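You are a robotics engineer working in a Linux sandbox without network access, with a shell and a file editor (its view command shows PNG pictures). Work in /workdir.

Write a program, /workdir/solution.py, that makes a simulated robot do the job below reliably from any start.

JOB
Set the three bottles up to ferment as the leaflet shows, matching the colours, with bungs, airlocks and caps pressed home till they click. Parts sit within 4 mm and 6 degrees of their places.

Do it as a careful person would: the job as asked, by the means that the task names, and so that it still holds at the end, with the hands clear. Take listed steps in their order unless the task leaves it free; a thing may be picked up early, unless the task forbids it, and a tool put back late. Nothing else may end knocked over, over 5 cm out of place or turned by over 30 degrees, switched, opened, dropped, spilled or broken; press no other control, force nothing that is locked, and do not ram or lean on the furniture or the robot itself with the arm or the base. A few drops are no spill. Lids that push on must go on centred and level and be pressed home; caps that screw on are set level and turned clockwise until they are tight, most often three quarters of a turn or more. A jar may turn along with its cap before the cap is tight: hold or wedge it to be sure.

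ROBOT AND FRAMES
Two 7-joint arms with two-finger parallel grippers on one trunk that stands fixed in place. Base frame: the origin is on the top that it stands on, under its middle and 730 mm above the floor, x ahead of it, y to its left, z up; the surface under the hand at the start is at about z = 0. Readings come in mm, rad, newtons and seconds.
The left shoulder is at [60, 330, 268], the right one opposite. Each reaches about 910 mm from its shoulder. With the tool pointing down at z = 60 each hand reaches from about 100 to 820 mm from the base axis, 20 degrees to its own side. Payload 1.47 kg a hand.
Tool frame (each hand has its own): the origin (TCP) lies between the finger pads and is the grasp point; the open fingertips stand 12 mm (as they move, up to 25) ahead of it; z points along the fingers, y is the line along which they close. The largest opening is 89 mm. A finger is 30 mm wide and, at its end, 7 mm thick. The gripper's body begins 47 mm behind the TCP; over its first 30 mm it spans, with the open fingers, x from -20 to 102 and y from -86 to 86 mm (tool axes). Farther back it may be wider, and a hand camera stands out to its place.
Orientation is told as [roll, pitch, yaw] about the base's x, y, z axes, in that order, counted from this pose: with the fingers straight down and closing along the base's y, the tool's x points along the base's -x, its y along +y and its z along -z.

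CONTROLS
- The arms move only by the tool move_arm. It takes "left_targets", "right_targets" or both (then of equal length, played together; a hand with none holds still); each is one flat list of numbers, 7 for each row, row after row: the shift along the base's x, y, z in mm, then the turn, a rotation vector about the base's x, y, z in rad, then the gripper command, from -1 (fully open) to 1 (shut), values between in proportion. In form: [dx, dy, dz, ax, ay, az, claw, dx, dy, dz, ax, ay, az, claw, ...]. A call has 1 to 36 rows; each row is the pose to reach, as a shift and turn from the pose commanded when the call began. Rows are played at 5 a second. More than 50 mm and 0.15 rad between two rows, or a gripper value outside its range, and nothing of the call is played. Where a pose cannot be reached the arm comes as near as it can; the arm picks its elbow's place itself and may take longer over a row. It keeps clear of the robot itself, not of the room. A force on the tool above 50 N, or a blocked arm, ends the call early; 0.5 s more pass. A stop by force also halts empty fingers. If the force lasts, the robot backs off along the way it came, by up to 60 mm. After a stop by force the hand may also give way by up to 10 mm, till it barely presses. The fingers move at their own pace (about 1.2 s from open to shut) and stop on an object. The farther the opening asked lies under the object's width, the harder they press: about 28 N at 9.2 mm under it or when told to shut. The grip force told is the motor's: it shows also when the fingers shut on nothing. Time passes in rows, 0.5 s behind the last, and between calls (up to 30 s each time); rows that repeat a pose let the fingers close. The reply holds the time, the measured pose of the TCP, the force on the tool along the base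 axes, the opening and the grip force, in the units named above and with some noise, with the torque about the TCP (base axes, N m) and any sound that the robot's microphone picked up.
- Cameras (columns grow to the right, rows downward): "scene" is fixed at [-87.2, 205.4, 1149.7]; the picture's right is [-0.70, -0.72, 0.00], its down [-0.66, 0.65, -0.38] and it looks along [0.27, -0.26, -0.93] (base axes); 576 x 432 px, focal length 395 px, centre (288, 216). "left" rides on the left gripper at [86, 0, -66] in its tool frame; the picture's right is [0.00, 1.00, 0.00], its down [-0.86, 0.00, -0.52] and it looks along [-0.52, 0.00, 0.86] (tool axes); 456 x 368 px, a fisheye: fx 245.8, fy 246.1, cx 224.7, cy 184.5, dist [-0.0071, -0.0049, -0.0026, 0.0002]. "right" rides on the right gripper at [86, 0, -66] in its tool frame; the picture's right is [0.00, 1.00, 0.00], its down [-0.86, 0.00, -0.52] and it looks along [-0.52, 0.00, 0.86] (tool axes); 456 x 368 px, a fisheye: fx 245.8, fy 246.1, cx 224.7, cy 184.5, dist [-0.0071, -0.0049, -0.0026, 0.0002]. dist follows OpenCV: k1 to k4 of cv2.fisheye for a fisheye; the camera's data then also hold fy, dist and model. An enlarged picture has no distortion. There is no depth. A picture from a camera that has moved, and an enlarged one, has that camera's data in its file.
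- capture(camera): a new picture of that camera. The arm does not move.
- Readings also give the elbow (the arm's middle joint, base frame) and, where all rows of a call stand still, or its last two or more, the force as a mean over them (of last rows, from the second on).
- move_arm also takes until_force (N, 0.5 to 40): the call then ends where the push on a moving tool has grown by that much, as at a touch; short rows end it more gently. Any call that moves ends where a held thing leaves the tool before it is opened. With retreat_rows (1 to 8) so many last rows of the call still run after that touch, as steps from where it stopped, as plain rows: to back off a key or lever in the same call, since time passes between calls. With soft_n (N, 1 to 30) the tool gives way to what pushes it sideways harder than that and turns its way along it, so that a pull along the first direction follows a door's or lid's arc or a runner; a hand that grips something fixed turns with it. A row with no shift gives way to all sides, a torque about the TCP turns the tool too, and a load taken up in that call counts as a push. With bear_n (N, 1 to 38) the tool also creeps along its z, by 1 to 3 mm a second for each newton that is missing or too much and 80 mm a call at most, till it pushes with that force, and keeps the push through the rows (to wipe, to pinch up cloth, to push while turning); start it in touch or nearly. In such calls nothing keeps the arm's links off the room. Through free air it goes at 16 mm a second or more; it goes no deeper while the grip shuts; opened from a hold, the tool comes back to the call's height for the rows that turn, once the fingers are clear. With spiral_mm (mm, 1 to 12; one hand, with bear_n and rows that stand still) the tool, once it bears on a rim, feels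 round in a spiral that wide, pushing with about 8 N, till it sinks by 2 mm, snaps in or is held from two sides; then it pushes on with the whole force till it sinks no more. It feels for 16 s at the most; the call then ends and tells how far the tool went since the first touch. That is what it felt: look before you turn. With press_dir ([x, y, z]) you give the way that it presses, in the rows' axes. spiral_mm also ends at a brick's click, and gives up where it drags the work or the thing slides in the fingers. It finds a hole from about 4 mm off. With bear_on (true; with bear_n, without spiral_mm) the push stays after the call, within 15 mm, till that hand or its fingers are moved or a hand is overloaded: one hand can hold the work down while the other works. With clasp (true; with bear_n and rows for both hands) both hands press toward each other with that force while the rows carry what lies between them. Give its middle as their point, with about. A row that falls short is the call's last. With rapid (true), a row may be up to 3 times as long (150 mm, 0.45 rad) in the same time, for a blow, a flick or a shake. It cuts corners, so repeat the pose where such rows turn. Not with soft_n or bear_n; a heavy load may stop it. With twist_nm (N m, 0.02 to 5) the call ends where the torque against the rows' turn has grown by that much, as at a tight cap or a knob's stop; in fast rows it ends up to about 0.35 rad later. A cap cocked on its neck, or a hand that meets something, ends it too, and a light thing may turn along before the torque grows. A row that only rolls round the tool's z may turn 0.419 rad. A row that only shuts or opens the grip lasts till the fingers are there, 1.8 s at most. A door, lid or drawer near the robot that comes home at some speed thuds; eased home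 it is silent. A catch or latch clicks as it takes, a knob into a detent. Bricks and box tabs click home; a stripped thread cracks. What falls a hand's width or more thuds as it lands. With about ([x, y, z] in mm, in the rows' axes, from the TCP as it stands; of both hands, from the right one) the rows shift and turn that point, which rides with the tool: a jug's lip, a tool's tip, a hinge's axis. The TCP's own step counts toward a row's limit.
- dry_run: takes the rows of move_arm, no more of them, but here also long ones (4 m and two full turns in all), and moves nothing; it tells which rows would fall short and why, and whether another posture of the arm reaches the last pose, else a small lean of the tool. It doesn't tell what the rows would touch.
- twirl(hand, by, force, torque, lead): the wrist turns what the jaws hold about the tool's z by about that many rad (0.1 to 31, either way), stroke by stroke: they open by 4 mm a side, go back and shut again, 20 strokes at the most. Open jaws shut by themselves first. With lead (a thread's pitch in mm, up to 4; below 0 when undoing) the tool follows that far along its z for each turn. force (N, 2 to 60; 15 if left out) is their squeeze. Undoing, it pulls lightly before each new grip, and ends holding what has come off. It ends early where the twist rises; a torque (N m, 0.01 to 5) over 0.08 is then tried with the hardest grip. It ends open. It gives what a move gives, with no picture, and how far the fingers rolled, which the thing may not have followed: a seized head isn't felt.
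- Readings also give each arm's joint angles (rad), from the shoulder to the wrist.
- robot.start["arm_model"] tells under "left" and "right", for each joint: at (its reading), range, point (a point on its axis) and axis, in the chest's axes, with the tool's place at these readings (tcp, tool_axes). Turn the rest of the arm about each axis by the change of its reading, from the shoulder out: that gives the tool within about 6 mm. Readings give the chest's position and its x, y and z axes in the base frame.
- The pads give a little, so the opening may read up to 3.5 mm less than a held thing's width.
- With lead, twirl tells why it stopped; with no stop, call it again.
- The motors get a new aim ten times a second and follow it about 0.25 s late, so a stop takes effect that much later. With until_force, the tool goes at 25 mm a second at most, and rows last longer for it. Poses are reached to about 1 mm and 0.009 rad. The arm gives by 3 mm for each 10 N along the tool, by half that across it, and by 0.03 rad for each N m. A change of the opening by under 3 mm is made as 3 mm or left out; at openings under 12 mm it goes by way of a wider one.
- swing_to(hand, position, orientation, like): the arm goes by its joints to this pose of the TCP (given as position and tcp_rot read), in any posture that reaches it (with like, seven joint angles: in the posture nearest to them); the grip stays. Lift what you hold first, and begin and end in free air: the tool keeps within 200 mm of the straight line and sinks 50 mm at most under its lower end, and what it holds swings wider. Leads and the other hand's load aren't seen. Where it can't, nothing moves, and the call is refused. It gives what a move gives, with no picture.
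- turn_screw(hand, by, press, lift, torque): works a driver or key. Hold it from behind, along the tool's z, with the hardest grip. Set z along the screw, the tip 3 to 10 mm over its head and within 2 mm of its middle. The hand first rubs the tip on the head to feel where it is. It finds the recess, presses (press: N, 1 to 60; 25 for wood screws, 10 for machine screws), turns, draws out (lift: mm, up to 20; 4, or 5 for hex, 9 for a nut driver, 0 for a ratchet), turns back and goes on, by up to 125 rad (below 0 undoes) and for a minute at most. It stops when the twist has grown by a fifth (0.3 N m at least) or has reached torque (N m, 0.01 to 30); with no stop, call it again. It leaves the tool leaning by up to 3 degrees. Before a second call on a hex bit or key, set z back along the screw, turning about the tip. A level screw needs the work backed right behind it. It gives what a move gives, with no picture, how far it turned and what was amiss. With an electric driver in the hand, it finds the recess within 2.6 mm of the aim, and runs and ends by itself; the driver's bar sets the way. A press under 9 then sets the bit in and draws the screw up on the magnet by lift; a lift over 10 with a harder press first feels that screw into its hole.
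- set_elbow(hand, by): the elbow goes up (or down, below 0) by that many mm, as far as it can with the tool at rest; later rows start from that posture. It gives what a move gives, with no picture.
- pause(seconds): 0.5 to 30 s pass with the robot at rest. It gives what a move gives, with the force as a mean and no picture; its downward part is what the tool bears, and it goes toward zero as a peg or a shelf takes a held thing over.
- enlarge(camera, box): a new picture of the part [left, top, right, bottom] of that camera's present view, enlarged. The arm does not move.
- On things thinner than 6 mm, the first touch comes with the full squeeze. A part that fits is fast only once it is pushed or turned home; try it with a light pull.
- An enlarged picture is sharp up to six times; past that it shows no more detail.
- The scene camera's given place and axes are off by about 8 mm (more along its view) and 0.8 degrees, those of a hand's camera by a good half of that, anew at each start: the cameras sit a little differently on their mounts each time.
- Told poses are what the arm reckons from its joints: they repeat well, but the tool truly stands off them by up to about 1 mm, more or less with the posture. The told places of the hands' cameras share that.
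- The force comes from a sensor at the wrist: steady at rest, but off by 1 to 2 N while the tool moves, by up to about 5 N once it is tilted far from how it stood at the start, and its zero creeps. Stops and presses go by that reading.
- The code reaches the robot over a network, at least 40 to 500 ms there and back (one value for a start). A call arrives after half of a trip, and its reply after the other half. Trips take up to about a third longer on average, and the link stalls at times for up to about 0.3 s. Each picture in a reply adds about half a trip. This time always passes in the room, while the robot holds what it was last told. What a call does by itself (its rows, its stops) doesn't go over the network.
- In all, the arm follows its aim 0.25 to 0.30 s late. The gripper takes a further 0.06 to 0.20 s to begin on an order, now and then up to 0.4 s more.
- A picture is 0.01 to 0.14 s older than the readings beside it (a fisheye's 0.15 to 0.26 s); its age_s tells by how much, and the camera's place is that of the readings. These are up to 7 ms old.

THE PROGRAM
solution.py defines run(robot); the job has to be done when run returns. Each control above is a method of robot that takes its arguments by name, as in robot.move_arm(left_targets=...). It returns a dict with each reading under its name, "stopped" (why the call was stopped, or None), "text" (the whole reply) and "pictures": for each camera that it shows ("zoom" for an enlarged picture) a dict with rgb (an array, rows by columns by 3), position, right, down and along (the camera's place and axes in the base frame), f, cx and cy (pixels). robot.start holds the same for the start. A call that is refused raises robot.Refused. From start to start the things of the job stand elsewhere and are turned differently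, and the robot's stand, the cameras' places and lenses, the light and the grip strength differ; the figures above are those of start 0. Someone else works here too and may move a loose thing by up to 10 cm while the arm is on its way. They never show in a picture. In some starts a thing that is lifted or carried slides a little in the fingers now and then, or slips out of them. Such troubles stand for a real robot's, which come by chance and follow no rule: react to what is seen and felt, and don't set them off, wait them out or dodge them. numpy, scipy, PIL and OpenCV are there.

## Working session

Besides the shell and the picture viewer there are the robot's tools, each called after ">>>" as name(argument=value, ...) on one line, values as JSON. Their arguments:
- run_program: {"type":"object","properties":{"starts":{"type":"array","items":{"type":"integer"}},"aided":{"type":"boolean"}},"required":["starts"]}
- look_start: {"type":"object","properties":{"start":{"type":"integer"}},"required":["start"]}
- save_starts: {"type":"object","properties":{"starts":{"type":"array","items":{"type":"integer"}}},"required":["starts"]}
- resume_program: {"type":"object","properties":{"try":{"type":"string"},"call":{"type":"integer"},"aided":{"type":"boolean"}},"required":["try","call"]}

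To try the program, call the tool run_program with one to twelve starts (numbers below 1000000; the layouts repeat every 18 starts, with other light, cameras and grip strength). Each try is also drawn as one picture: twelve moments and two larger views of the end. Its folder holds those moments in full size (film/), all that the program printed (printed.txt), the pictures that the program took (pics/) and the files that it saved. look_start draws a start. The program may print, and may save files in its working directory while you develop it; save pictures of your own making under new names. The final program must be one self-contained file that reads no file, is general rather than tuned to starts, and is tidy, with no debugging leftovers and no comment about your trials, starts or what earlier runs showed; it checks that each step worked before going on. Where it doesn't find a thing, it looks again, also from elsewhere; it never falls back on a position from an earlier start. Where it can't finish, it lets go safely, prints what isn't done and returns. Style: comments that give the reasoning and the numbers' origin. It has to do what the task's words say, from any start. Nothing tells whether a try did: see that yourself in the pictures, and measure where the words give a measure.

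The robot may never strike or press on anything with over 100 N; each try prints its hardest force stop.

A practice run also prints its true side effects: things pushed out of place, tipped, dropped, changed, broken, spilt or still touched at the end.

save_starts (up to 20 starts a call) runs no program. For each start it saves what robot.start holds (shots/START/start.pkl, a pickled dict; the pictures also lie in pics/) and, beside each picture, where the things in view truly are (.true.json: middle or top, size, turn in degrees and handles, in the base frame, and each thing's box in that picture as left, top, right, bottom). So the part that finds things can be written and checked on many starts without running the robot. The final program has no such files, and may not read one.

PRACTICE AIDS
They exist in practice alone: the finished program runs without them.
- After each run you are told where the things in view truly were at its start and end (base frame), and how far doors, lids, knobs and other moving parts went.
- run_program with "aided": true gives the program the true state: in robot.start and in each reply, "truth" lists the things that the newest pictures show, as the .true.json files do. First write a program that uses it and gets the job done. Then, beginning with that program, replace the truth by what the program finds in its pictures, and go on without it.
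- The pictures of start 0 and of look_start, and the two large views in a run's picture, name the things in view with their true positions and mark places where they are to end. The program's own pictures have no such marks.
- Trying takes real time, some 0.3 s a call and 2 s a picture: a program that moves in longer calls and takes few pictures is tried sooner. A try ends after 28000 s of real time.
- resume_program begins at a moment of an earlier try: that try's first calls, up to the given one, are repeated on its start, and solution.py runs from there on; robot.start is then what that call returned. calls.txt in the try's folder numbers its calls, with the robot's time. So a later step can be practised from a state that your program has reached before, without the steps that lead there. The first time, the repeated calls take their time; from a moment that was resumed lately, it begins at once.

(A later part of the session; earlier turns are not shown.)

```bash
cd /workdir && cat src/g_plan.py
```

```text
# ---------------------------------------------------------------------------- grasps

NOTCH = 15 * DEGREE  # the step of the headings and tilts that are tried
GAP = 4.5            # between a pad and the part, as the fingers pass it
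EASY, FAIR = 11, 15  # costs of a move: one beyond FAIR is worth a detour


@dataclass(eq=False)
class Hold:
    """A way to have a part between the pads."""
    part: Part      # in the tool frame
    contact: float  # the place on its axis that is gripped
    lean: float     # the tool's tilt while the part is upright, or at any time if held endwise
    width: float
    cost: float

    @property
    def endwise(self):
        return abs(self.part.axis[1]) > 0.5

    @property
    def blind(self):
        """Whether the camera is so near the part's axis that the part would hide its seat."""
        aside = length(np.cross(CAMERA - self.part.origin, self.part.axis))
        overhang = 9 if self.part.kind is CAP else 0  # only a cap is wider than its seat
        return aside < self.part.kind.shape.radius + 5 + overhang


@dataclass(eq=False)
class Stance:
    """A pose of the hand at a part, which it comes to and leaves straight from above."""
    hold: Hold
    heading: float
    rise: float
    posture: np.ndarray  # at the upper end
    cost: float

    def pose_at(self, part):
        position, axes = poses_at(part, [self.hold], np.array([self.heading]))
        return position[0], axes[0]


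@lru_cache(None)
def holds_of(kind, cramped):
    """Holds in which only the pads touch.

    For cramped places (1) there are also those near a pad's edge, and for the worst (2) the
    same with the tilts in between.
    """
    holds = []
    edges = product((0, -8, 8), (0, 3)) if cramped else [(0, 0)]
    grips = enumerate(kind.grips if cramped else kind.grips[:2])
    leans = (np.arange(-12, 12) + 0.5 * (cramped == 2)) * NOTCH
    for (aside, short), (rank, (radius, contact, past)), lean in product(edges, grips, leans):
        axis = np.array([np.sin(lean), 0, -np.cos(lean)])
        point = np.array([aside, 0, fingertip(2 * radius) - past + short])
        part = Part(kind, point - axis * contact, axis)
        if clearance(hand_balls(2 * radius + 3.2)[None], drums_of([part]))[0] >= 0:
            cost = 0.5 * rank + abs(aside) / 8 + short / 2 + 3 * (radius < 5)
            holds.append(Hold(part, contact, lean, 2 * radius, cost))
    if cramped == 1 and kind is AIRLOCK:  # one that lies along something is taken by its ends
        size = kind.shape.length
        for sign, aside, tilt in product((-1, 1), (0, -7, 7), np.arange(-2, 3) * NOTCH):
            origin = np.array([aside, -sign * size / 2, fingertip(size) - 7])
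            part = Part(kind, origin, np.array([0.0, sign, 0.0]))
            holds.append(Hold(part, size / 2, tilt, size, 5 + abs(aside) / 7))
    return holds


def stands(part):
    return abs(part.axis[2]) > np.cos(10 * DEGREE)


def poses_at(part, holds, headings):
    """The tool's poses that give these holds. A lying part sets the heading, but for its sign."""
    lean, sideways = np.array([(hold.lean, hold.part.axis[1]) for hold in holds]).T
    slope = 0.0 if part.axis[2] > 0 else np.pi
    if not stands(part):
        own = heading_of(part.axis)
        sign = np.where(np.cos(headings - own) > 0, 1, -1)
        headings = own + np.where(sideways, sideways * np.pi / 2, (sign < 0) * np.pi)
        slope = np.where(sideways, 0, sign * np.arccos(part.axis[2]))
    axes = tool_axes(headings, wrap(lean - slope))
    contact = np.array([hold.contact for hold in holds])[:, None]
    gripped = np.array([hold.part.at(hold.contact) for hold in holds])
    return part.at(contact) - (axes @ gripped[..., None])[..., 0], axes


def hand_room(position, axes, width, obstacles):
    """The room of the fingers over the top, of the fingers beside things, and of the rest.

    The first obstacle is the top. The tips reach lowest once they have closed.
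    """
    closed = carried(finger_balls(width), position, axes)
    fingers = np.hstack([closed, carried(finger_balls(width + 2 * GAP), position, axes)])
    return np.array([clearance(closed, obstacles[:1]), clearance(fingers, obstacles[1:]),
                     clearance(carried(HAND_BODY, position, axes), obstacles)])


def stances(arm, part, holds, obstacles, clear_height):
    """The best stance for each hold that the arm can take; the tips come from clear_height."""
    if stands(part):
        headings = np.arange(24) * NOTCH
        holds = [hold for hold in holds if -hold.part.axis[2] * part.axis[2] > 0.4]
    else:
        headings = heading_of(part.axis) + np.array([0, np.pi])
        holds = [hold for hold in holds if not hold.endwise or abs(part.axis[2]) < 0.15]
        if part.kind in BOTTLES:  # held level by its neck, it would swing down
            holds = [hold for hold in holds if hold.width > 60]
    if not holds:
        return {}
    index, heading = grid(np.arange(len(holds)), headings)
    position, axes = poses_at(part, [holds[i] for i in index], heading)
    tilt = np.abs(heading_and_tilt(axes)[1])
    width = np.array([hold.width for hold in holds])[index]
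    rise = np.maximum(clear_height - position[:, 2] - axes[:, 2, 2] * 22 + 15 * np.sin(tilt), 30)
    # The wrist lies 258 behind the TCP and reaches 645 from the shoulder.
    stretch = length(position - 258 * axes[..., 2] - arm.chain.shoulder)
    cost = np.where((tilt < 65 * DEGREE) & (stretch < 645), 2 * tilt ** 2 + 2 * tilt, np.inf)
    near = [obstacles[0]] + [o for o in obstacles[1:] if o.distance(part.middle) < 420]
    now = np.flatnonzero(cost < np.inf)
    floor, fingers, body = hand_room(position[now], axes[now], width[now], near)
    fits = (floor > 0.7) & (fingers > 0) & (body > 0)
    cost[now] += np.where(fits, 4 / (1 + np.abs(fingers)) + 12 / (3 + np.abs(body)), np.inf)
    now = np.flatnonzero(cost < np.inf)
    if not len(now):
        return {}
    upper, valid = arm.chain.solve(position[now] + np.outer(rise[now], UP), axes[now])
    q, room, strain, hand = upper, ROOMY, 0, finger_balls(width[now] + 2 * GAP)
    for share in (1, 0.6, 0.3, 0.1, 0):
        there = position[now] + np.outer(rise[now] * share, UP)
        q, reached = arm.chain.follow(q, there, axes[now])
        valid &= reached
        for balls in (HAND_BODY, hand) if share else ():
            valid &= clearance(carried(balls, there, axes[now]), near) >= 0
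        room = np.minimum(room, clearance(arm.chain.link_balls(q)[:, 9:], obstacles))
        strain = np.maximum(strain, arm.chain.strain(q))
    strain = strain + 0.1 * np.abs(upper - arm.posture).max(1)  # between equals, the nearest
    cost[now] += np.where(valid & (room > 0), 10 / (5 + np.abs(room)) + strain, np.inf)
    best = {}
    for i, posture in zip(now, upper):
        hold = holds[index[i]]
        if cost[i] < (best[hold].cost if hold in best else np.inf):
            best[hold] = Stance(hold, heading[i], rise[i], posture, cost[i])
    return best


@dataclass(eq=False)
class Move:
    """One part taken from where it is to a target."""
    arm: Arm
    part: Part
    target: Part
    pick: Stance
    place: Stance
    penalty: float = 0.0  # for moves like it that did not work

    def resembles(self, other):
        return (self.arm is other.arm and self.part.kind is other.part.kind
                and length(self.part.middle - other.part.middle) < 20
                and abs(self.pick.hold.lean - other.pick.hold.lean) < 1.5 * NOTCH
                and np.cos(self.pick.heading - other.pick.heading) > 0.8)

    @property
    def cost(self):
        """A seat is found best with an upright hand; an airlock that lay needs 45 degrees."""
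        hold, usual = self.pick.hold, (45 if self.part.kind is AIRLOCK else 15) * DEGREE
        to_seat = self.target.axis[2] > 0.9 and self.target.origin[2] >= TRAY_TOP
        slant = max(0, abs(hold.lean) - usual) / NOTCH * to_seat
        return hold.cost + self.pick.cost + self.place.cost + 3 * slant + self.penalty


def cheapest(moves):
    return min(filter(None, moves), key=lambda move: move.cost, default=None)


class Scene:
    """What is where, and which move is to be made next."""

    def __init__(self, arms, bench):
        self.arms, self.bench = arms, bench
        self.loose = []
        self.stacks = [[], [], [], []]  # in the three rings, and in the socket
        # The leaflet's steps, each as its kinds and the stacks that they go to.
        self.steps = [list(zip(kinds, range(3)))
                      for kinds in (BOTTLES, BUNGS, [AIRLOCK] * 3, [FLOAT] * 3, [CAP] * 3)]
        self.steps.append([(THERMOMETER, 3)])
        self.failed = []  # moves that did not work, each with its penalty
        self.missed = []  # parts that were not where they had been seen
        self.memo = {}

    def undone(self):
        """What is left of the steps."""
        left = [[(kind, i) for kind, i in step if all(p.kind is not kind for p in self.stacks[i])]
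                for step in self.steps]
        return [step for step in left if step]

    def unpressed(self):
        return [part for part in sum(self.stacks, [])
                if SEATS[part.kind.family].clicks and not part.pressed]

    def seat_of(self, i):
        """The thing that takes the next part of a stack."""
        below = [part for part in self.stacks[i] if part.kind is not FLOAT]
        return below[-1] if below else [*self.bench.rings, self.bench.socket][i]

    def target(self, kind, i, height=None):
        height = SEATS[kind.family].release if height is None else height
        return Part(kind, np.append(self.seat_of(i).origin[:2], height))

    def parts(self):
        return self.loose + sum(self.stacks, [])

    def parts_before(self, kind):
        """The stacks as they will be when a kind's last part is due."""
        parts = []
        for step in self.steps:
            parts += [self.target(k, i, SEATS[k.family].home) for k, i in step]
            if step[0][0].family == kind.family:
                return parts[:-len(step)] if len(step) == 1 else parts
        return parts

    def obstacles(self, arm, parts, other_posture=None):
        other = next(a for a in self.arms if a is not arm)
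        posture = other.parked if other_posture is None else other_posture
        return self.bench.obstacles() + drums_of(parts) + robot_obstacles(arm, other, posture)

    def stances(self, arm, part, cramped, parts, clear_height):
        key = (arm.name, part.kind, *part.origin, *part.axis, cramped, tuple(parts), clear_height)
        if key not in self.memo:
            self.memo[key] = stances(arm, part, holds_of(part.kind, cramped),
                                     self.obstacles(arm, parts), clear_height)
        return self.memo[key]

    def hover_height(self, part):
        """Where the tips wait till the place has been looked at: over any thing set there."""
        tallest = max(other.heights[1] for other in [part, *self.loose]
                      if other is part or other.kind is not THERMOMETER)
        return round(max(tallest + 25, part.heights[1] + 48, 100))

    def picks(self, arm, part, cramped, parts):
        return self.stances(arm, part, cramped, parts, self.hover_height(part))

    def can_pick(self, part, parts):
        parts = [other for other in parts if other is not part]
        return any(self.picks(arm, part, cramped, parts)
                   for cramped, arm in product(range(3), self.arms))

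    def move(self, part, target, parts, entry=0.0):
        """The best way to take a part to a target among these parts, or None."""
        parts = [other for other in parts if other is not part]
        clear_height = round(max(entry, target.heights[0] + 20) + 40 + target.kind.shape.length)
        moves = []
        for cramped, good_enough in enumerate((EASY, FAIR, np.inf)):
            for arm in self.arms:
                picks = self.picks(arm, part, cramped, parts)
                places = picks and self.stances(arm, target, cramped, parts, clear_height)
                moves += [Move(arm, part, target, picks[hold], places[hold])
                          for hold in picks if hold in places and not (entry and hold.blind)]
            for move in moves:
                move.penalty = sum(cost for other, cost in self.failed if move.resembles(other))
            if any(move.cost < good_enough for move in moves):
                break
        return cheapest(moves)

    def move_home(self, part, i, parts):
        return self.move(part, self.target(part.kind, i), parts, SEATS[part.kind.family].entry)

    def free_spots(self, part, near):
        """Places on the bare top with room for the hand, those near a point first."""
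        x, y = grid(np.arange(170, 620, 25), np.arange(-520, 620, 25))
        spots = np.column_stack([x, y, np.full(len(x), 25.0)])
        others = [other for other in self.loose if other is not part]
        room = np.min([o.distance(spots) for o in self.obstacles(self.arms[0], others)[1:]], 0)
        room = np.minimum(room, np.minimum(self.bench.tray.distance(spots) - 15,
                                           -self.bench.top.distance(spots) - 40))
        cost = np.linalg.norm(spots - near, axis=1) - 6 * np.minimum(room, 95)
        chosen = []
        for i in np.argsort(cost):
            if room[i] > 55 and all(np.linalg.norm(spots[i] - spot) > 70 for spot in chosen):
                chosen.append(spots[i])
        return [spot * [1, 1, 0] for spot in chosen[:10]]

    def rests(self, part, spot, turns):
        """The ways to put a part on a spot that leave so many quarter turns to be made."""
        if turns != 1 and part.kind not in SLENDER:
            return [resting(part.kind, UP if turns == 0 else -UP, 0).moved(spot)]
        foot = min((arm.chain.foot for arm in self.arms), key=lambda foot: length(foot - spot))
        return [resting(part.kind, level(heading_of(foot - spot) + twist), 0).moved(spot)
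                for twist in (0, 0.9, -0.9)]  # the lower end points away from the arm

    def move_aside(self, part, i):
        """A move to a free spot from which the part can be taken further, or None.

        A hand turns a part by a quarter turn at most. So one that has fallen over is first
        stood up, and one that stands on its head is first laid on its side.
        """
        present = [other for other in self.parts() if other is not part]
        if part.detours >= 5 or not self.can_pick(part, present):
            return None
        seat = self.seat_of(i).origin
        later = [other for other in self.parts_before(part.kind)
                 if other.kind is not part.kind or length((other.origin - seat)[:2]) > 30]
        later += [other for other in self.loose if other is not part]
        due = 0 if part.kind in SLENDER else round(angle_between(part.axis, UP) / (np.pi / 2))
        spots = self.free_spots(part, (part.middle + seat) / 2)
        for turns in range(max(due - 1, 0), due + 1):
            found = []
            for spot in spots:
                for rest in self.rests(part, spot, turns):
                    if not (first := self.move(part, rest, present)):
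                        continue
                    if turns:
                        second = cheapest(self.move(rest, onward, present)
                                          for onward in self.rests(part, spot, turns - 1))
                    else:
                        second = self.move_home(rest, i, later)
                    if second:
                        found.append((first.cost + second.cost, second.cost, first))
                if len(found) > 3 or any(onward < EASY for _, onward, _ in found):
                    break
            if found:
                return min(found, key=lambda f: f[0])[2]
        return None

    def stack_for(self, part):
        """The nearest stack that lacks such a part."""
        wanting = [i for step in self.undone() for kind, i in step if kind is part.kind]
        return min(wanting, key=lambda i: np.linalg.norm(self.seat_of(i).origin - part.origin))

    def in_the_way(self, part):
        """Whether a part lies on the tray, or the stacks would shut it in."""
        due = self.undone()[0][0][0].family
        if part.kind.family == due:
            return False
        if clearance(part.balls(3)[None], [replace(self.bench.tray, half=(36, 175, 100))])[0] < 0:
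            return True
        return not self.can_pick(part, self.parts_before(part.kind))

    def next_move(self):
        """The next move, and the stack that it leads to, which is None for a move aside."""
        step, self.memo = self.undone()[0], {}
        for part in self.loose:
            if not part.vetted and self.in_the_way(part):
                if move := self.move_aside(part, self.stack_for(part)):
                    return move, None
            part.vetted = True
        ready = [part for part in self.loose if any(part.kind is kind for kind, _ in step)]
        moves = {(part, i): self.move_home(part, i, self.parts())
                 for part in ready for kind, i in step if kind is part.kind}
        if not moves:
            self.missed.clear()  # one of those may have been right after all
            raise Mishap(f"no {step[0][0].name} is to be seen")
        # Share the parts out so that the fewest need a detour, and begin with the easiest.
        sharings = [[(part, i) for part, (_, i) in zip(order, step) if (part, i) in moves]
                    for order in permutations(ready + [None] * (len(step) - len(ready)), len(step))]

        def cost(pair):
            return moves[pair].cost if moves[pair] else 100
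        pairs = sorted(min(sharings, key=lambda s: sum(cost(p) - 200 for p in s)), key=cost)
        if cost(pairs[0]) < FAIR:
            return moves[pairs[0]], pairs[0][1]
        for part, i in pairs:
            if not part.detours and (move := self.move_aside(part, i)):
                return move, None
        if moves[pairs[0]]:
            return moves[pairs[0]], pairs[0][1]
        part, i = pairs[0]
        if move := self.move_aside(part, i):
            return move, None
        # Else its neighbours have to go, if the part can be had without them.
        neighbours = sorted((p for p in self.loose if p is not part and p.kind is not THERMOMETER),
                            key=lambda p: length(p.middle - part.middle))

        def can_be_had(gone):
            return self.can_pick(part, [other for other in self.parts() if other not in gone])
        for ranks in () if can_be_had([]) else ([0], [1], [2], [0, 1], [0, 1, 2]):
            gone = [neighbours[k] for k in ranks if k < len(neighbours)]
            for other in gone if can_be_had(gone) else ():
                if move := self.move_aside(other, self.stack_for(other)):
                    return move, None
        self.missed.append(part)  # what is out of reach may be no part at all
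        raise Mishap(f"no way was found to fetch the {part.kind.name}")
```

```bash
cd /workdir && cat src/h_look.py src/e_world.py
```

```text
# ---------------------------------------------------------------------------- looking

# Poses round an arm's own foot as radius, bearing, height, heading and tilt (degrees), for
# the left arm; the right arm's are mirrored. The camera looks straight down at tilt 31 and
# back toward the foot at tilt 0. At 360 the hand clears everything on the top.
SURVEY = [(400, -60, 360, 0, 25), (340, -25, 370, 0, 31), (340, 5, 370, 0, 31),
          (330, 10, 370, 0, 0), (330, -20, 370, 0, 0), (350, -55, 370, 0, 0)]
OUTER_SURVEY = [(340, 40, 370, 0, 31), (330, 55, 370, 0, 0)]  # no wall stands on the left
ELSEWHERE = (40, -9, 0, 25, 0)  # added to or taken from those poses, for another look
PARKED = {"left": (380, 60, 450, 0, 0), "right": (250, 35, 480, 0, 0)}
TUCKED = (250, 5, 480, 0, 0)  # for the right arm, while the wall's place is not known


def corners_round(parts, margin):
    """The corners of a box round each ball of these parts."""
    balls = np.vstack([part.balls(margin) for part in parts])
    signs = np.column_stack(grid([-1, 1], [-1, 1], [-1, 1]))
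    return (balls[:, None, :3] + signs * (0.7 * balls[:, 3] + margin)[:, None, None]).reshape(-1, 3)


class Surveyor:
    """The two arms as carriers of cameras, and the scene that they have seen."""

    def __init__(self, robot):
        self.link = Link(robot)
        self.arms = self.left, self.right = Arm(self.link, "left"), Arm(self.link, "right")
        for arm in self.arms:
            arm.parked = self.polar_posture(arm, PARKED[arm.name])
        self.scene = None
        # Till the top has been seen: anything up to the leaflet's height, and a near wall.
        self.feared = [slab(290), Box(np.array([0, -1060, 0]), (2000, 500, 2000))]

    def other(self, arm):
        return self.right if arm is self.left else self.left

    def obstacles(self, arm, without=None):
        other = self.other(arm)
        if self.scene is None:
            return self.feared + robot_obstacles(arm, other, other.posture)
        parts = [part for part in self.scene.parts() if part is not without]
        return self.scene.obstacles(arm, parts, other.posture)

    def polar_posture(self, arm, pose):
        mirror = 1 if arm is self.left else -1
        q, _ = solve_polar(arm.chain, np.multiply(pose, [1, mirror * DEGREE, 1, DEGREE, DEGREE]))
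        return q[0]

    def hover(self, arm, point, height, heading):
        """Go over a point with the fingers down; the heading (degrees) counts from outward."""
        offset = point - arm.chain.foot
        radius = np.clip(length(offset[:2]), 260, 560)
        q, _ = solve_polar(arm.chain, [radius, heading_of(offset), height, heading * DEGREE, 0])
        self.travel(arm, q[0])

    def travel(self, arm, goal):
        if np.abs(goal - arm.posture).max() < 0.05:
            return
        stops = Journey(arm, goal, self.obstacles(arm)).way()
        if stops is None and arm.position[2] < 300:  # nothing on the top overhangs
            arm.move(arm.position + UP * 80, until_force=8)
            stops = Journey(arm, goal, self.obstacles(arm)).way()
        if stops is None:
            raise Blocked(f"the {arm.name} arm has no clear way")
        for q in stops:
            arm.swing(q)

    def take_turn(self, arm, goal):
        """One arm at a time works over the top; the other waits at its side."""
        self.travel(self.other(arm), self.other(arm).parked)
        self.travel(arm, goal)

    def robot_balls(self):
        feet = [balls_on_line(foot + UP * 25, foot + UP * 280, 50, 6) + [(*foot, 64, 4)]
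                for foot in (arm.chain.foot for arm in self.arms)]
        return np.vstack([self.left.balls(), self.right.balls(), *feet])

    def capture(self, arm):
        arm.settle()
        picture = self.link.call("capture", camera=arm.name)["pictures"][arm.name]
        return View(picture, arm, self.robot_balls())

    def enlarge(self, arm, points):
        """An enlarged picture that takes in these points."""
        arm.settle()
        whole = View(arm.camera(), arm)
        pixels = whole.project(points)
        low = np.clip(np.floor(pixels.min(0)), 0, whole.size - 40)
        high = np.clip(np.ceil(pixels.max(0)), low + 40, whole.size)
        reply = self.link.call("enlarge", camera=arm.name, box=[int(v) for v in (*low, *high)])
        return View(reply["pictures"]["zoom"], arm, self.robot_balls())

    def sweep(self, arm, shift=0):
        """Pictures of an arm's half of the top; the shift gives other points of view."""
        views = []
        for pose in SURVEY + (OUTER_SURVEY if arm is self.left else []):
            self.travel(arm, self.polar_posture(arm, np.add(pose, np.multiply(shift, ELSEWHERE))))
            views.append(self.capture(arm))
        if arm.grey is None:
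            arm.grey = top_grey(views)
        for view in views:
            view.screen([])
        return views

    def calibrate(self, arm, rings, far):
        """Turn the hand over the nearest ring at two heights: only a true mount fits all views.

        Those from afar tell the camera's turn round the tool's axis, which the others cannot.
        """
        ring = min(rings, key=lambda ring: length(ring.origin - arm.chain.foot))
        whole, close = [], []
        for height, headings in ((330, (-120, 0, 120)), (200, (150, 50, -50, -150))):
            for heading in headings:
                self.hover(arm, ring.origin, height, heading)
                whole.append(self.capture(arm))
                close.append(self.enlarge(arm, corners_round([ring], 22)))
        arm.mount, miss = fit_mount(close + far, ring)
        if miss > 0.7:  # twice what a good fit leaves
            raise Mishap(f"the {arm.name} camera could not be calibrated")
        return whole

    def first_survey(self, shift):
        """Calibrate both cameras and find what stands fixed. Gives the pictures."""
        for arm in self.arms:
            arm.move(arm.position + UP * max(0, 380 - arm.position[2]))
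            if arm.elbow_out:
                with suppress(Blocked):
                    self.link.call("set_elbow", hand=arm.name, by=250)
        self.travel(self.right, self.polar_posture(self.right, TUCKED))
        views = self.sweep(self.left, shift)
        rings = find_rings(Plans(views))
        # Over the tray nothing is taller than a bottle; the leaflet stands behind it.
        self.feared[:1] = [slab(160), Box(rings[1].origin + [430, 0, 0], (300, 2000, 270))]
        views += self.calibrate(self.left, rings, views)
        self.travel(self.left, self.left.parked)
        far = self.sweep(self.right, shift)
        views += far + self.calibrate(self.right, rings, far)
        for view in views:
            view.remount(view.arm.mount)
            view.screen([])
        plans = Plans(views)
        rings = [fit(ring, nearest_views(views, ring, 8), (5, 5, 0))[0]
                 for ring in find_rings(plans)]
        bench = Bench(rings, [arm.chain.foot for arm in self.arms])
        bench.find_leaflet(plans)
        bench.find_rack(plans)
        self.scene = Scene(self.arms, bench)
        return views

    def survey(self, shift):
        """Look at the whole top, and take stock of the parts anew."""
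        if self.scene is None:
            views = self.first_survey(shift)
        else:
            views = []
            for arm in self.arms:
                self.travel(self.other(arm), self.other(arm).parked)
                views += self.sweep(arm, shift)
        self.take_stock(views)
        for part in self.scene.loose:
            self.tell_ends(part)

    def take_stock(self, views):
        """Find the parts that are still wanted."""
        scene, found = self.scene, []
        wanted = [kind for step in scene.undone() for kind, _ in step]
        placed = sum(scene.stacks, [])
        # Bottles come first, since they hide much; the rings have the colours of the wines.
        for kinds, alike in ((BOTTLES, scene.bench.rings),
                             ([*BUNGS, FLOAT, CAP, THERMOMETER, AIRLOCK], [])):
            for view in views:
                view.screen([part.balls(3) for part in placed + found + alike], scene.bench.leaflet)
            plans = Plans(views)
            for kind in kinds:
                if kind in wanted:
                    found += find_parts(plans, scene.bench, kind, wanted.count(kind),
                                        placed + found, scene.missed)
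        scene.loose = found

    def view_end(self, part):
        """An enlarged picture of a lying part's top end, 30 degrees from overhead."""
        headings = heading_of(part.axis) + np.array([0, -30, 30]) * DEGREE
        position = (part.middle + 150 * part.axis) * [1, 1, 0] + UP * 340
        for arm in sorted(self.arms, key=lambda arm: length(position - arm.chain.shoulder)):
            q, valid = arm.chain.solve(np.tile(position, (3, 1)), tool_axes(headings, 0))
            valid &= clearance(arm_balls(arm.chain, q, hand_balls(FULL_OPENING)),
                               self.scene.obstacles(arm, self.scene.parts())) > ENOUGH
            if valid.any() and length(position - arm.chain.shoulder) > 250:
                self.take_turn(arm, q[valid][0])
                return self.enlarge(arm, corners_round([part], 15))
        raise Blocked(f"no camera can look at the end of the {part.kind.name}")

    def tell_ends(self, part):
        """Find out which end of a lying float or cap is the open one."""
        for way in (part, flipped(part)) if part.kind in HOLLOW and not stands(part) else ():
            with suppress(Blocked):
                view = self.screened(self.view_end(way), part)
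                way, trust = recognise([way], [view], self.scene.bench)
                if trust > 0.35 and (hollow := looks_hollow(way, view)) is not None:
                    part.take_pose(flipped(way) if hollow else way)
                    return

    def screened(self, view, part):
        """The view, with all that may hide this part noted in it."""
        others = [other for other in self.scene.parts() if other is not part]
        others += [view.arm.carried()] if view.arm.load else []
        view.screen([other.balls(1) for other in others], self.scene.bench.leaflet)
        return view

    def miss(self, part):
        self.scene.missed.append(part)
        raise Mishap(f"the {part.kind.name} is not where it was")

    def review(self, arm):
        """Make sure that the loose parts near the hand are where they were seen.

        Gives the picture. A part that doesn't show well in it is looked at enlarged.
        """
        view, bench = self.capture(arm), self.scene.bench
        for part in self.scene.loose:
            points = part.balls(0)[:, :3]
            pixels = view.project(points)
            if (length((part.middle - arm.position)[:2]) < 230 and view.holds(pixels, 30).all()
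                    and self.screened(view, part).shows(points, pixels).all()
                    and not confirm(part, [view], bench, (6, 3, 1.5))):
                close = self.screened(self.enlarge(arm, corners_round([part], 15)), part)
                if not confirm(part, [close], bench, (8, 4, 2)):
                    self.miss(part)
        return view
# ---------------------------------------------------------------------------- clearance

# Room beyond the margins of the balls: what a swing needs, as its path is only known to a
# few mm, what it should have, and beyond what more is of no use.
ENOUGH, AMPLE, ROOMY = 6.0, 15.0, 30.0
JOINT_WEIGHTS = np.array([1, 1, 1, 0.8, 0.5, 0.5, 0.25])  # by how far each joint moves the hand


@dataclass
class Box:
    centre: np.ndarray
    half: tuple
    axes: np.ndarray = field(default_factory=lambda: np.eye(3))

    def distance(self, points):
        out = np.abs((points - self.centre) @ self.axes) - self.half
        deepest = np.maximum(np.maximum(out[..., 0], out[..., 1]), out[..., 2])
        return length(np.maximum(out, 0)) + np.minimum(deepest, 0)


@dataclass
class Drum:
    """A cylinder, or with a bore a tube."""
    centre: np.ndarray
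    axis: np.ndarray
    radius: float
    half: float
    bore: float = -np.inf

    def distance(self, points):
        offset = points - self.centre
        along = offset @ self.axis
        out = np.sqrt(np.maximum(length(offset) ** 2 - along ** 2, 0))
        out, along = np.maximum(out - self.radius, self.bore - out), np.abs(along) - self.half
        past_edge = (out > 0) & (along > 0)
        return np.where(past_edge, np.sqrt(out ** 2 + along ** 2), np.maximum(out, along))


@dataclass
class Ball:
    centre: np.ndarray
    radius: float

    def distance(self, points):
        return length(points - self.centre) - self.radius


def column(place, radius, low, high, bore=-np.inf):
    return Drum(np.append(place[:2], (low + high) / 2), UP, radius, (high - low) / 2, bore)


def slab(top):
    """Everything under a height."""
    return Box(UP * (top - 500), (5000, 5000, 500))


def drums_of(parts):
    return [Drum(part.at((low + high) / 2), part.axis, radius, (high - low) / 2)
            for part in parts for radius, low, high in part.kind.drums]


def clearance(balls, obstacles):
    """For each pose of an array (pose, ball, 5), the least room beyond the wanted margins."""
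    room = np.full(len(balls), ROOMY)
    for first in range(0, balls.shape[1], 26):  # neighbours are ruled out together
        bunch = balls[:, first:first + 26]
        centres, need = bunch[..., :3], bunch[..., 3] + bunch[..., 4]
        middle = centres.mean(1)
        extent = (length(centres - middle[:, None]) + need).max(1)
        for obstacle in obstacles:
            near = obstacle.distance(middle) - extent < room
            if near.any():
                room[near] = np.minimum(room[near],
                                        (obstacle.distance(centres[near]) - need[near]).min(1))
    return room


def robot_obstacles(arm, other, posture):
    """What of the robot is in an arm's way: mast, feet, and the other arm in this posture."""
    out = [Box(np.array([-30, 0, 75]), (75, 50, 75)), Box(np.array([-75, 0, 450]), (75, 40, 450))]
    for foot in (arm.chain.foot, other.chain.foot):
        out += [column(foot, 64, 0, 12), column(foot, 53, 0, 315)]
    hand = carried(np.array([(0, 0, -30, 90, 0), (70, 0, -75, 45, 0), (0, 0, -130, 65, 0),
                             (0, 0, -210, 50, 0)]), *other.chain.forward(posture[None])[:2])
    links = other.chain.link_balls(posture[None])
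    return out + [Ball(ball[:3], ball[3] + 10) for ball in np.hstack([hand, links])[0]]


def arm_balls(chain, q, balls):
    """The hand, given as balls, and the links at some postures: (posture, ball, 5)."""
    position, axes, _, _ = chain.forward(q)
    links = chain.link_balls(q)[:, 9:]  # from the elbow on: the rest rises from the foot
    return np.hstack([carried(balls, position, axes), links])


def polar_of(chain, q):
    """A posture as radius, bearing, height, heading against the bearing, and tilt."""
    position, axes = (a[0] for a in chain.forward(q[None])[:2])
    offset = position - chain.foot
    heading, tilt = heading_and_tilt(axes)
    bearing = heading_of(offset)
    return np.array([np.hypot(*offset[:2]), bearing, offset[2], wrap(heading - bearing), tilt])


def solve_polar(chain, rows):
    radius, bearing, height, heading, tilt = np.atleast_2d(rows).T
    position = chain.foot + level(bearing) * radius[:, None] + np.outer(height, UP)
    return chain.solve(position, tool_axes(bearing + heading, tilt))


class Journey:
    """The search for postures that take an arm to a goal posture clear of obstacles."""

    def __init__(self, arm, goal, obstacles):
        self.chain, self.load, self.start, self.goal = arm.chain, arm.load, arm.posture, goal
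        self.balls = hand_balls(max(arm.opening, arm.asked_opening))
        if arm.load:
            self.balls = np.vstack([self.balls, arm.load.balls(5)])
        self.elbow_out = arm.elbow_out
        ends = np.array([self.start, goal])
        self.polar = [polar_of(self.chain, q) for q in ends]
        self.poses = list(zip(*self.chain.forward(ends)[:2]))
        # An open bottle is kept upright, unless it is just being stood up.
        self.liquid = (arm.load is not None and arm.load.kind in BOTTLES
                       and all((axes @ arm.load.axis)[2] > 0.9 for _, axes in self.poses))
        at_ends = arm_balls(self.chain, ends, self.balls)
        rooms = [(obstacle, clearance(at_ends, [obstacle])) for obstacle in obstacles]
        self.near = [(obstacle, room) for obstacle, room in rooms if room.min() < AMPLE + 2]
        self.far = [obstacle for obstacle, room in rooms if room.min() >= AMPLE + 2]

    def room(self, *stops):
        """The least room on the swings through these postures.

        A thing that is near at an end doesn't count while it recedes by 1 in 10 from there.
        """
        passed = np.vstack([np.linspace(a, b, int(np.abs(b - a).max() / 0.05) + 2)
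                            for a, b in zip(stops, stops[1:])])
        position, axes, _, _ = self.chain.forward(passed)
        if self.liquid and (axes @ self.load.axis)[:, 2].min() < np.cos(20 * DEGREE):
            return -np.inf
        away = np.array([length((position - there)[:, :2]) + 100 * length(turn_between(its, axes))
                         for there, its in self.poses])
        swept = arm_balls(self.chain, passed, self.balls)
        least = clearance(swept, self.far).min()
        for obstacle, at_ends in self.near:
            room = clearance(swept, [obstacle])
            least = room[room < (at_ends[:, None] - 2 + 0.1 * away).min(0)].min(initial=least)
        return least

    def plain_ways(self):
        """Ways round the arm's own foot, ever higher and nearer to it.

        The heading never passes 180 degrees against the bearing, where the last joint ends.
        """
        ways = [[]]
        for height, farthest in ((0, 900), (330, 560), (400, 520), (470, 470), (540, 400)):
            for keep in (1,) if self.liquid else (1, 0):
                raised = [np.array([np.clip(r, 240, farthest), bearing, max(z, height),
                                    np.clip(heading, -2.6, 2.6), tilt * keep])
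                          for r, bearing, z, heading, tilt in self.polar]
                ways += [raised[:1], raised[1:], raised]
        for way in ways:
            rows = []
            for a, b in zip(self.polar[:1] + way, way + self.polar[1:]):
                # Short legs stay near the straight line, and keep a bottle in a tilted hand level.
                rolls = abs(b[3] - a[3]) * (self.liquid and max(abs(a[4]), abs(b[4])) > 0.1)
                legs = int(max(abs(b[1] - a[1]) / 0.9, rolls / 0.8)) + 1
                rows += list(np.linspace(a, b, legs + 1)[1:])
            stops, valid = solve_polar(self.chain, rows)
            if valid[:-1].all():
                yield [*stops[:-1], self.goal]

    def winding_way(self, count=900):
        """Grow a tree from each end toward random postures till the two meet (RRT-connect)."""
        random = np.random.default_rng(0)
        shares = np.clip(random.uniform(-0.7, 1.7, (count, 5)), 0, 1)
        shares[::2] = shares[::2, :1]
        spread = np.array([90, 0.2, 0, 0.4, 0 if self.liquid else 0.15])
        rows = (self.polar[0] + shares * (self.polar[1] - self.polar[0])
                + random.uniform(0, 1, (count, 1)) * random.normal(0, spread, (count, 5)))
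        rows[:, 2] += random.uniform(0, 1, count) * np.maximum(480 - rows[:, 2], 60)
        aims, valid = solve_polar(self.chain, rows)
        if self.elbow_out:  # the way leads through postures that are half like the start's
            aims += shares[::-1, :1] * (self.start - aims) + random.normal(0, 0.3, aims.shape)
            valid = self.chain.allows(aims)
        trees = [[[self.start]], [[self.goal]]]  # each branch is its postures from the root on
        for turn_number, aim in enumerate(aims[valid]):
            for tree in trees[::1 if turn_number % 2 else -1]:
                branch = min(tree, key=lambda branch: length((branch[-1] - aim) * JOINT_WEIGHTS))
                steps = int(np.abs((aim - branch[-1]) * JOINT_WEIGHTS).max() / 0.15) + 1
                grown = len(tree)
                for q in np.linspace(branch[-1], aim, steps + 1)[1:]:
                    if self.room(branch[-1], q) < ENOUGH:
                        break
                    branch = branch + [q]
                    tree.append(branch)
                if len(tree) == grown:
                    break
                aim = branch[-1]
                if all(np.allclose(other[-1][-1], aim) for other in trees):
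                    return self.shortened(trees[0][-1] + trees[1][-1][::-1])
        return None

    def shortened(self, stops):
        """The way without its start, and without the stops that one swing can pass over."""
        way = stops[:1]
        while len(stops) > 1:
            reach = next((k for k in range(len(stops) - 1, 1, -1)
                          if abs(stops[k][0] - stops[0][0]) < 0.9
                          and self.room(stops[0], stops[k]) >= ENOUGH), 1)
            stops = stops[reach:]
            way.append(stops[0])
        return way[1:]

    def way(self):
        """The first plain way with ample room, else the best with enough, else a winding one."""
        best, best_room = None, ENOUGH
        for stops in self.plain_ways():
            room = self.room(self.start, *stops)
            if room >= AMPLE:
                return stops
            if room > best_room:
                best, best_room = stops, room
        return best or self.winding_way()
```

```bash
cd /workdir && cat src/f_find.py
```

```text
# ---------------------------------------------------------------------------- finding

CELL = 3.0  # of the plan views, which cover all of the top that a hand can reach
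PLAN_X, PLAN_Y = np.arange(-30, 800, CELL), np.arange(-780, 810, CELL)


def plane(xs, ys, height):
    x, y = np.meshgrid(xs, ys, indexing="ij")
    return np.dstack([x, y, np.full(x.shape, float(height))])


def stencil(reach, height=0):
    """The points of a square patch of a plan view round (0, 0)."""
    offsets = np.arange(-int(reach / CELL), int(reach / CELL) + 1) * CELL
    return plane(offsets, offsets, height)


def mean_under(image, mask):
    return cv2.filter2D(image, -1, np.float32(mask / mask.sum()))


def best_cell(score, height=0.0):
    i, j = np.unravel_index(score.argmax(), score.shape)
    return score[i, j], np.array([PLAN_X[i], PLAN_Y[j], height])


class Plans:
    """Plan views: the mean of a cue over all pictures at each point of a level plane.

    A point inside a thing has the thing's colour from every side; a point that only lies
    before or behind it in one picture has not. Pixels of known things have no say.
    """

    def __init__(self, views):
        self.views, self.sights, self.maps = views, {}, {}

    def __call__(self, cue, height):
        height = 4 * round(height / 4)
        if height not in self.sights:
            points, self.sights[height] = plane(PLAN_X, PLAN_Y, height), []
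            for view in self.views:
                # Beyond 55 degrees from the vertical too much stands in the way.
                steep = np.linalg.norm((points - view.eye)[..., :2], axis=2) < 1.4 * view.eye[2]
                pixels = view.project(points[steep])
                shown = view.shows(points[steep], pixels, 1000)
                steep[steep] = shown
                self.sights[height].append((steep, np.float16(pixels[shown])))
        if (cue, height) not in self.maps:
            total, count = np.zeros((2, len(PLAN_X), len(PLAN_Y)), np.float32)
            for view, (shown, pixels) in zip(self.views, self.sights[height]):
                total[shown] += sample(view.cue(cue), pixels)
                count += shown
            self.maps[cue, height] = total / (count + 0.3)
        return self.maps[cue, height]


def find_rings(plans):
    """The three rings, as the best row of their colours at the tray's pitch."""
    band = np.abs(np.linalg.norm(stencil(45), axis=2) - 35) < 5
    purple, yellow, green = (mean_under(plans(colour, TRAY_TOP + 20), band) for colour in COLOURS)
    rows = []
    for step in level(np.arange(0, 360, 2) * DEGREE) * RING_PITCH:
        cells = np.round(step[:2] / CELL).astype(int)
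        row = np.roll(purple, cells, (0, 1)) * yellow * np.roll(green, -cells, (0, 1))
        rows.append((*best_cell(row, TRAY_TOP + 1), step))
    score, middle, step = max(rows, key=lambda row: row[0])
    if score < 0.1 ** 3:
        raise Mishap("the tray's rings are not to be seen")
    return [Part(kind, middle + step * k) for kind, k in zip(RINGS, (-1, 0, 1))]


def find_rectangle(image, half, headings, counted, allowed=1):
    """Middle and axes of the rectangle whose border stands out best in a plan view."""
    points, found = stencil(np.hypot(*half) + 15), []
    for heading in headings * DEGREE:
        axes = turn(UP * heading)
        distance = Box(np.zeros(3), (*half, 100), axes).distance(points)
        border = (np.abs(distance) < 12) & counted(points @ axes)
        inner, outer = (mean_under(image, border & side) for side in (distance < 0, distance > 0))
        found.append((*best_cell((inner - outer) * allowed), axes))
    return max(found, key=lambda f: f[0])


class Bench:
    """What stands fixed: the top with its walls, the tray, the rack and the leaflet."""

    def __init__(self, rings, feet):
        self.rings, self.feet = rings, feet
        self.middle = rings[1].origin * [1, 1, 0]
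        self.axes = turn(UP * (heading_of(rings[0].origin - rings[2].origin) - np.pi / 2))
        self.socket = Part(SOCKET, self.on_tray(0, -171, SOCKET_TOP))
        self.tray = Box(self.on_tray(0, -16, 9), (55, 180, 9), self.axes)
        # The tray is screwed to the top, whose far edge meets a wall; a second wall stands
        # 170 beyond its right edge.
        self.top = Box(self.middle + [-45, 0, 0], (445, 700, 500))
        self.walls = [Box(self.middle + [900, 0, 0], (500, 3000, 3000)),
                      Box(self.middle + [0, -1370, 0], (3000, 500, 3000))]
        self.rack, self.pegs, self.leaflet = None, [], []

    def on_tray(self, *offset):
        return self.middle + self.axes @ offset

    def find_leaflet(self, plans):
        """An A3 board that leans back by 30 degrees on a base 193 deep; its foot shows."""
        ahead = plane(PLAN_X, PLAN_Y, 0)[..., 0] - self.middle[0]
        score, middle, axes = find_rectangle(plans("light", 8), (96, 210), np.arange(-30, 31, 1.5),
                                             lambda points: points[..., 0] < -60,
                                             (ahead > 165) & (ahead < 340))
        if score < 0.15:
            raise Mishap("the leaflet is not to be seen")
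        lean = turn([0, 30 * DEGREE, 0])
        board = Part(LEAFLET, middle + axes @ [-96, 0, 7], axes @ lean[:, 2])
        board, _ = fit(board, plans.views, (8, 15, 0), (0, 0, 0.03), (24, 16, 8, 4, 2))
        axes = turn(UP * heading_of(board.axis))
        middle = board.origin + axes @ [96, 0, -7]
        self.leaflet = [Box(board.middle + axes @ lean @ [3, 0, 0], (4, 211, 150), axes @ lean),
                        Box(middle + UP * 4, (97, 211, 4), axes),
                        Box(middle + axes @ [45, 0, 100], (50, 200, 100), axes)]

    def find_rack(self, plans):
        """A board 220 by 70 by 12 with four pegs, 26 wide and 38 high, at a pitch of 60."""
        image = plans("wood", 12) * (self.tray.distance(plane(PLAN_X, PLAN_Y, 12)) > 3)
        score, middle, axes = find_rectangle(image, (35, 110), np.arange(-90, 90, 2),
                                             lambda points: True)
        if score < 0.25:
            raise Mishap("the rack is not to be seen")
        self.rack = Box(middle + UP * 6, (36, 111, 6), axes)
        self.pegs = [middle + axes[:, 1] * y + UP * 12 for y in (-90, -30, 30, 90)]

    def free(self, points):
        """Which points of the top a loose part's middle can be over.

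        Behind the arms' white feet nothing can be seen or reached.
        """
        taken = [self.leaflet[1], Box(np.array([-30, 0, 0]), (60, 40, 9)),
                 *(column(foot, 62, -9, 9) for foot in self.feet),
                 *(Box(foot - [100, 0, 0], (100, 75, 9)) for foot in self.feet)]
        clear = np.all([thing.distance(points) > 8 for thing in taken], 0)
        return clear & (self.top.distance(points) < -15)

    def floor(self, point):
        """The height of what a thing at this place would stand on."""
        for board in (self.tray, self.rack):
            if board.distance(np.append(point[:2], board.centre[2])) < 0:
                return 2 * board.centre[2]
        return 0.0

    def obstacles(self):
        return [slab(0), *self.walls, *self.leaflet, self.tray, self.rack,
                *drums_of([self.socket]),
                *(column(ring.origin, 38, 0, TRAY_TOP + 26, 32) for ring in self.rings),
                *(column(peg, 14, 0, 38) for peg in self.pegs)]


def resting(kind, axis, floor):
    """A part with this axis whose middle is over (0, 0) and that rests on this height."""
    shape = kind.shape
    height = shape.length / 2 if abs(axis[2]) > 0.5 else shape.radius
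    return Part(kind, UP * (floor + height) - axis * shape.length / 2, axis)


def likeness(plans, part):
    """For each cell, how well the plan views show such a part there, and bare ground round it."""
    low, high = part.kind.showy
    showy = [drum for drum, (_, start, end) in zip(drums_of([part]), part.kind.drums)
             if start < high and end > low]
    heights = {round(part.at(low + share * (high - low))[2]) for share in (0.25, 0.5, 0.75)}
    scores = []
    for height in heights:
        points = stencil(part.kind.shape.radius + abs(part.axis[:2]).max() * 80 + 15, height)
        distance = np.min([drum.distance(points) for drum in showy], 0)
        image = plans(part.kind.cue, height)
        scores.append(mean_under(image, distance < max(-2.5, distance.min() + 1))
                      - 0.7 * mean_under(image, (distance > 5) & (distance < 13)))
    return np.mean(scores, 0)


def measure(part, views, bench, reaches=(4, 2, 1)):
    """Fit a roughly known part. Gives it, and the share of its outline that is seen.

    A picture tells a distance poorly, so a lying part counts as flat on its ground unless
    it fits clearly better leaning on something.
    """
    cue = "clear" if part.kind is AIRLOCK else None  # on bare ground, its outermost edge counts
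    if stands(part):
        return fit(part, views, (5, 5, 0.3), 0, reaches, cue)
    flat = resting(part.kind, unit(part.axis * [1, 1, 0]), bench.floor(part.middle))
    flat = flat.moved(part.middle * [1, 1, 0])
    flat, support = fit(flat, views, (5, 5, 0.3), (0, 0, 0.2), reaches, cue)
    leaning, better = fit(part, views, (5, 5, 3), (0.1, 0.1, 0.2), reaches, cue)
    ground = min(bench.floor(leaning.at(end)) for end in (0, part.kind.shape.length))
    if better > support + 0.08 and leaning.heights[0] > ground - 3:
        return leaning, better
    return flat, support


def nearest_views(views, part, count):
    """The views that show most of the part largest."""
    points = part.balls(0)[:, :3]

    def worth(view):
        shown = view.shows(points, view.project(points)).mean()
        return shown ** 2 * view.focal[0] / np.linalg.norm(view.eye - part.middle)
    return sorted(views, key=worth, reverse=True)[:count]


def resting_ways(kind):
    """Groups of ways in which a part may rest; of each group the likeliest is tried at a place."""
    for floor in (0, 12) if kind is THERMOMETER else (0, TRAY_TOP):
        yield [resting(kind, UP, floor)]
        if kind.family in ("bung", "airlock"):
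            yield [resting(kind, -UP, floor)]
        headings = np.arange(0, 360, 10 if kind in SLENDER else 20 if kind in BOTTLES else 45)
        yield [resting(kind, axis, floor) for axis in level(headings * DEGREE)]


def find_parts(plans, bench, kind, count, known, missed):
    """Up to count parts of a kind, the surest first.

    The colour tells where to try, and the outline what is there. Less trust goes to a find
    like one that was missed before, when it was looked for from near.
    """
    groups = []
    for group in resting_ways(kind):
        scores = np.array([likeness(plans, part) for part in group])
        groups.append((group, scores.max(0), scores.argmax(0)))
    points = plane(PLAN_X, PLAN_Y, 0)
    free, found = bench.free(points), []
    for _ in range(count + 5):
        score, place = best_cell(np.max([scores for _, scores, _ in groups], 0) * free)
        if score < 0.15 or sum(trust > 0.55 for trust, _ in found) >= count:
            break
        near, trials = free & (length(points - place) < 20), []
        for group, scores, which in groups:
            own_score, own_place = best_cell(scores * near)
            if own_score > 0.6 * score:
                trials.append(group[which.flat[(scores * near).argmax()]].moved(own_place))
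        part, trust = recognise(trials, plans.views, bench, missed)
        if not any(overlap(part, other) for other in [*known, *(part for _, part in found)]):
            found.append((trust, part))
            flat = part.moved(-UP * part.middle[2])
            free &= np.min([drum.distance(points) for drum in drums_of([flat])], 0) > 6
        free &= length(points - place) > 12
    found.sort(key=lambda f: -f[0])
    least = 0.2 if kind.rim == "glass" else 0.3  # from afar, much of a glass outline is lost
    return [part for trust, part in found[:count] if trust > least]


def confirm(part, views, bench, reaches):
    """Measure a part anew near its last place. Tells whether it is there."""
    found, support = measure(part, views, bench, reaches)
    if support > 0.4:
        part.take_pose(found)
    return support > 0.4


def flipped(part):
    """The part the other way round; one that lies keeps its thickest stretch in place."""
    _, low, high = max(part.kind.drums, key=lambda drum: drum[0] * (drum[2] - drum[1]))
    origin = part.at(part.kind.shape.length if stands(part) else low + high)
    return replace(part, origin=origin, axis=-part.axis)


def looks_hollow(part, view):
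    """Whether the top end of a float or cap is its open one; None if that is not in view.

    Beyond the even slope of glare, the light on a closed face varies by up to 6 %, and
    that in a bore by 13 % or more.
    """
    shape = part.kind.shape
    radius, angle = grid(np.linspace(0.2, 0.78, 8) * shape.radius, np.arange(0, 360, 15) * DEGREE)
    face = level(angle) * radius[:, None]
    points = part.at(shape.length) + face @ axes_round(part.axis).T
    pixels = view.project(points)
    shown = view.shows(points, pixels)
    if shown.mean() < 0.7 or unit(view.eye - points[0]) @ part.axis < 0.3:
        return None
    light, terms = sample(view.image, pixels[shown]).sum(1), face[shown] + UP
    rest = light - terms @ np.linalg.lstsq(terms, light, rcond=None)[0]
    return rest.std() > 0.09 * light.mean()


def recognise(trials, views, bench, missed=(), lead=0.03):
    """The best of some guesses at a part, measured, and the trust in it.

    A part that fits only fairly is also tried in the other ways in which it may rest, and a
    long one further along its axis, where its flanks would fit just as well. Such another
    way has to fit better by the lead.
    """
    def rated(trial):
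        part, support = measure(trial, nearest_views(views, trial, 5), bench)
        return part, support * plausibility(part, bench, missed)

    part, trust = max(map(rated, trials), key=lambda found: found[1])
    others = []
    if part.kind in (*SLENDER, *BOTTLES) and not stands(part):
        others = [way.moved(way.axis * shift) for way in (part, flipped(part))
                  for shift in ((-20, -10, 0, 10, 20) if 0.2 < trust < 0.7 else (0,))]
    elif part.kind in (*BUNGS, *HOLLOW) and 0.2 < trust < 0.75:
        others = [resting(part.kind, axis, bench.floor(part.middle)).moved(part.middle * [1, 1, 0])
                  for axis in (UP, -UP, *level(np.arange(0, 360, 30) * DEGREE))]
    other, better = max(map(rated, others), key=lambda found: found[1], default=(None, 0))
    return (other, better) if better > trust + lead else (part, trust)


def plausibility(part, bench, missed):
    """Less than 1 for a part that would be in the air or in a board, or has fallen over.

    It is 0 off the free top, and for a slender part that would stand by itself.
    """
    floor = bench.floor(part.middle)
    unsupported = part.kind in SLENDER and part.axis[2] > 0.95 and floor == 0
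    if unsupported or not bench.free(part.middle * [1, 1, 0]):
        return 0
    aloft = not -5 < part.heights[0] - floor < (20 if part.kind in SLENDER else 4)
    fallen = part.axis[2] < (-0.5 if part.kind is AIRLOCK else 0.9)
    misses = sum(other.kind is part.kind and length(other.middle - part.middle) < 12
                 and other.axis @ part.axis > 0.8 for other in missed)
    return (0.7 if aloft else 1) * (0.85 if fallen else 1) * 0.75 ** misses


def overlap(a, b):
    """Whether two parts lie in each other by more than the error of a first sight."""
    return clearance(a.balls(-9)[None], drums_of([b]))[0] < 0
```

```bash
cd /workdir && awk '$1>=330 && $1<=520' runs/036_start436/calls.txt | awk '{printf "%s:%s:%s ", $1, int($2), substr($4,1,5)}' | fold -w 200; echo; ls runs/036_start436/pics | grep zoom.png | sort -n | tr '\n' ' ' | sed 's/_zoom.png//g' | fold -w 200
```

```text
330:470:enlar 331:472:move_ 332:474:move_ 333:476:move_ 334:476:enlar 335:481:swing 336:481:move_ 337:482:enlar 338:483:move_ 339:483:enlar 340:485:move_ 341:487:move_ 342:489:move_ 343:490:move_ 344:
491:enlar 345:492:move_ 346:494:swing 347:495:move_ 348:498:move_ 349:499:move_ 350:517:move_ 351:521:swing 352:522:swing 353:523:move_ 354:523:captu 355:526:move_ 356:526:enlar 357:528:move_ 358:529:
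move_ 359:531:move_ 360:531:enlar 361:536:swing 362:539:swing 363:540:swing 364:541:move_ 365:541:enlar 366:543:move_ 367:543:enlar 368:544:move_ 369:547:move_ 370:548:move_ 371:551:move_ 372:551:enla
r 373:552:move_ 374:555:swing 375:556:move_ 376:559:move_ 377:560:move_ 378:578:move_ 379:580:swing 380:583:swing 381:585:swing 382:589:swing 383:590:move_ 384:590:captu 385:591:move_ 386:591:enlar 38
7:593:move_ 388:597:move_ 389:598:move_ 390:602:swing 391:605:swing 392:606:swing 393:608:swing 394:610:move_ 395:610:captu 396:612:swing 397:614:move_ 398:614:captu 399:615:swing 400:616:move_ 401:61
6:captu 402:618:swing 403:619:move_ 404:619:captu 405:620:swing 406:621:move_ 407:621:captu 408:623:swing 409:624:move_ 410:624:captu 411:626:swing 412:628:swing 413:630:move_ 414:630:captu 415:631:sw
ing 416:632:move_ 417:632:captu 418:634:swing 419:635:swing 420:637:swing 421:638:swing 422:639:move_ 423:640:captu 424:641:swing 425:642:move_ 426:642:captu 427:644:swing 428:644:move_ 429:645:captu 
430:646:swing 431:647:move_ 432:647:captu 433:649:swing 434:651:move_ 435:651:captu 436:653:swing 437:654:move_ 438:654:captu 439:685:move_ 440:688:swing 441:691:swing 442:691:move_ 443:692:captu 444:
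693:move_ 445:693:enlar 446:695:move_ 447:697:move_ 448:701:swing 449:704:swing 450:706:swing 451:708:swing 452:709:move_ 453:709:captu 454:710:swing 455:711:move_ 456:711:captu 457:714:swing 458:715:
move_ 459:715:captu 460:716:swing 461:717:move_ 462:717:captu 463:719:swing 464:720:move_ 465:720:captu 466:722:swing 467:723:move_ 468:723:captu 469:726:swing 470:728:swing 471:729:move_ 472:729:capt
u 473:730:swing 474:731:move_ 475:731:captu 476:733:swing 477:734:swing 478:736:swing 479:737:move_ 480:737:captu 481:739:swing 482:740:move_ 483:740:captu 484:741:swing 485:742:move_ 486:742:captu 48
7:743:swing 488:744:move_ 489:744:captu 490:746:swing 491:747:move_ 492:747:captu 493:749:swing 494:750:move_ 495:750:captu 496:780:move_ 497:782:swing 498:784:swing 499:785:move_ 500:785:captu 501:78
7:move_ 502:787:enlar 503:789:move_ 504:791:move_ 505:793:swing 506:796:swing 507:798:swing 508:800:swing 509:802:swing 510:803:move_ 511:803:captu 512:805:swing 513:806:move_ 514:806:captu 515:808:sw
ing 516:809:move_ 517:809:captu 518:810:swing 519:811:move_ 520:811:captu 
039 044 048 053 057 062 066 100 104 109 113 118 122 127 134 139 142 144 150 160 165 168 170 176 184 188 193 195 200 214 218 222 225 230 241 245 249 251 259 271 338 342 346 348 354 369 373 376 379 384 
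397 401 406 408 414 429 491 550 610 670 727 786 846 904 962 
```

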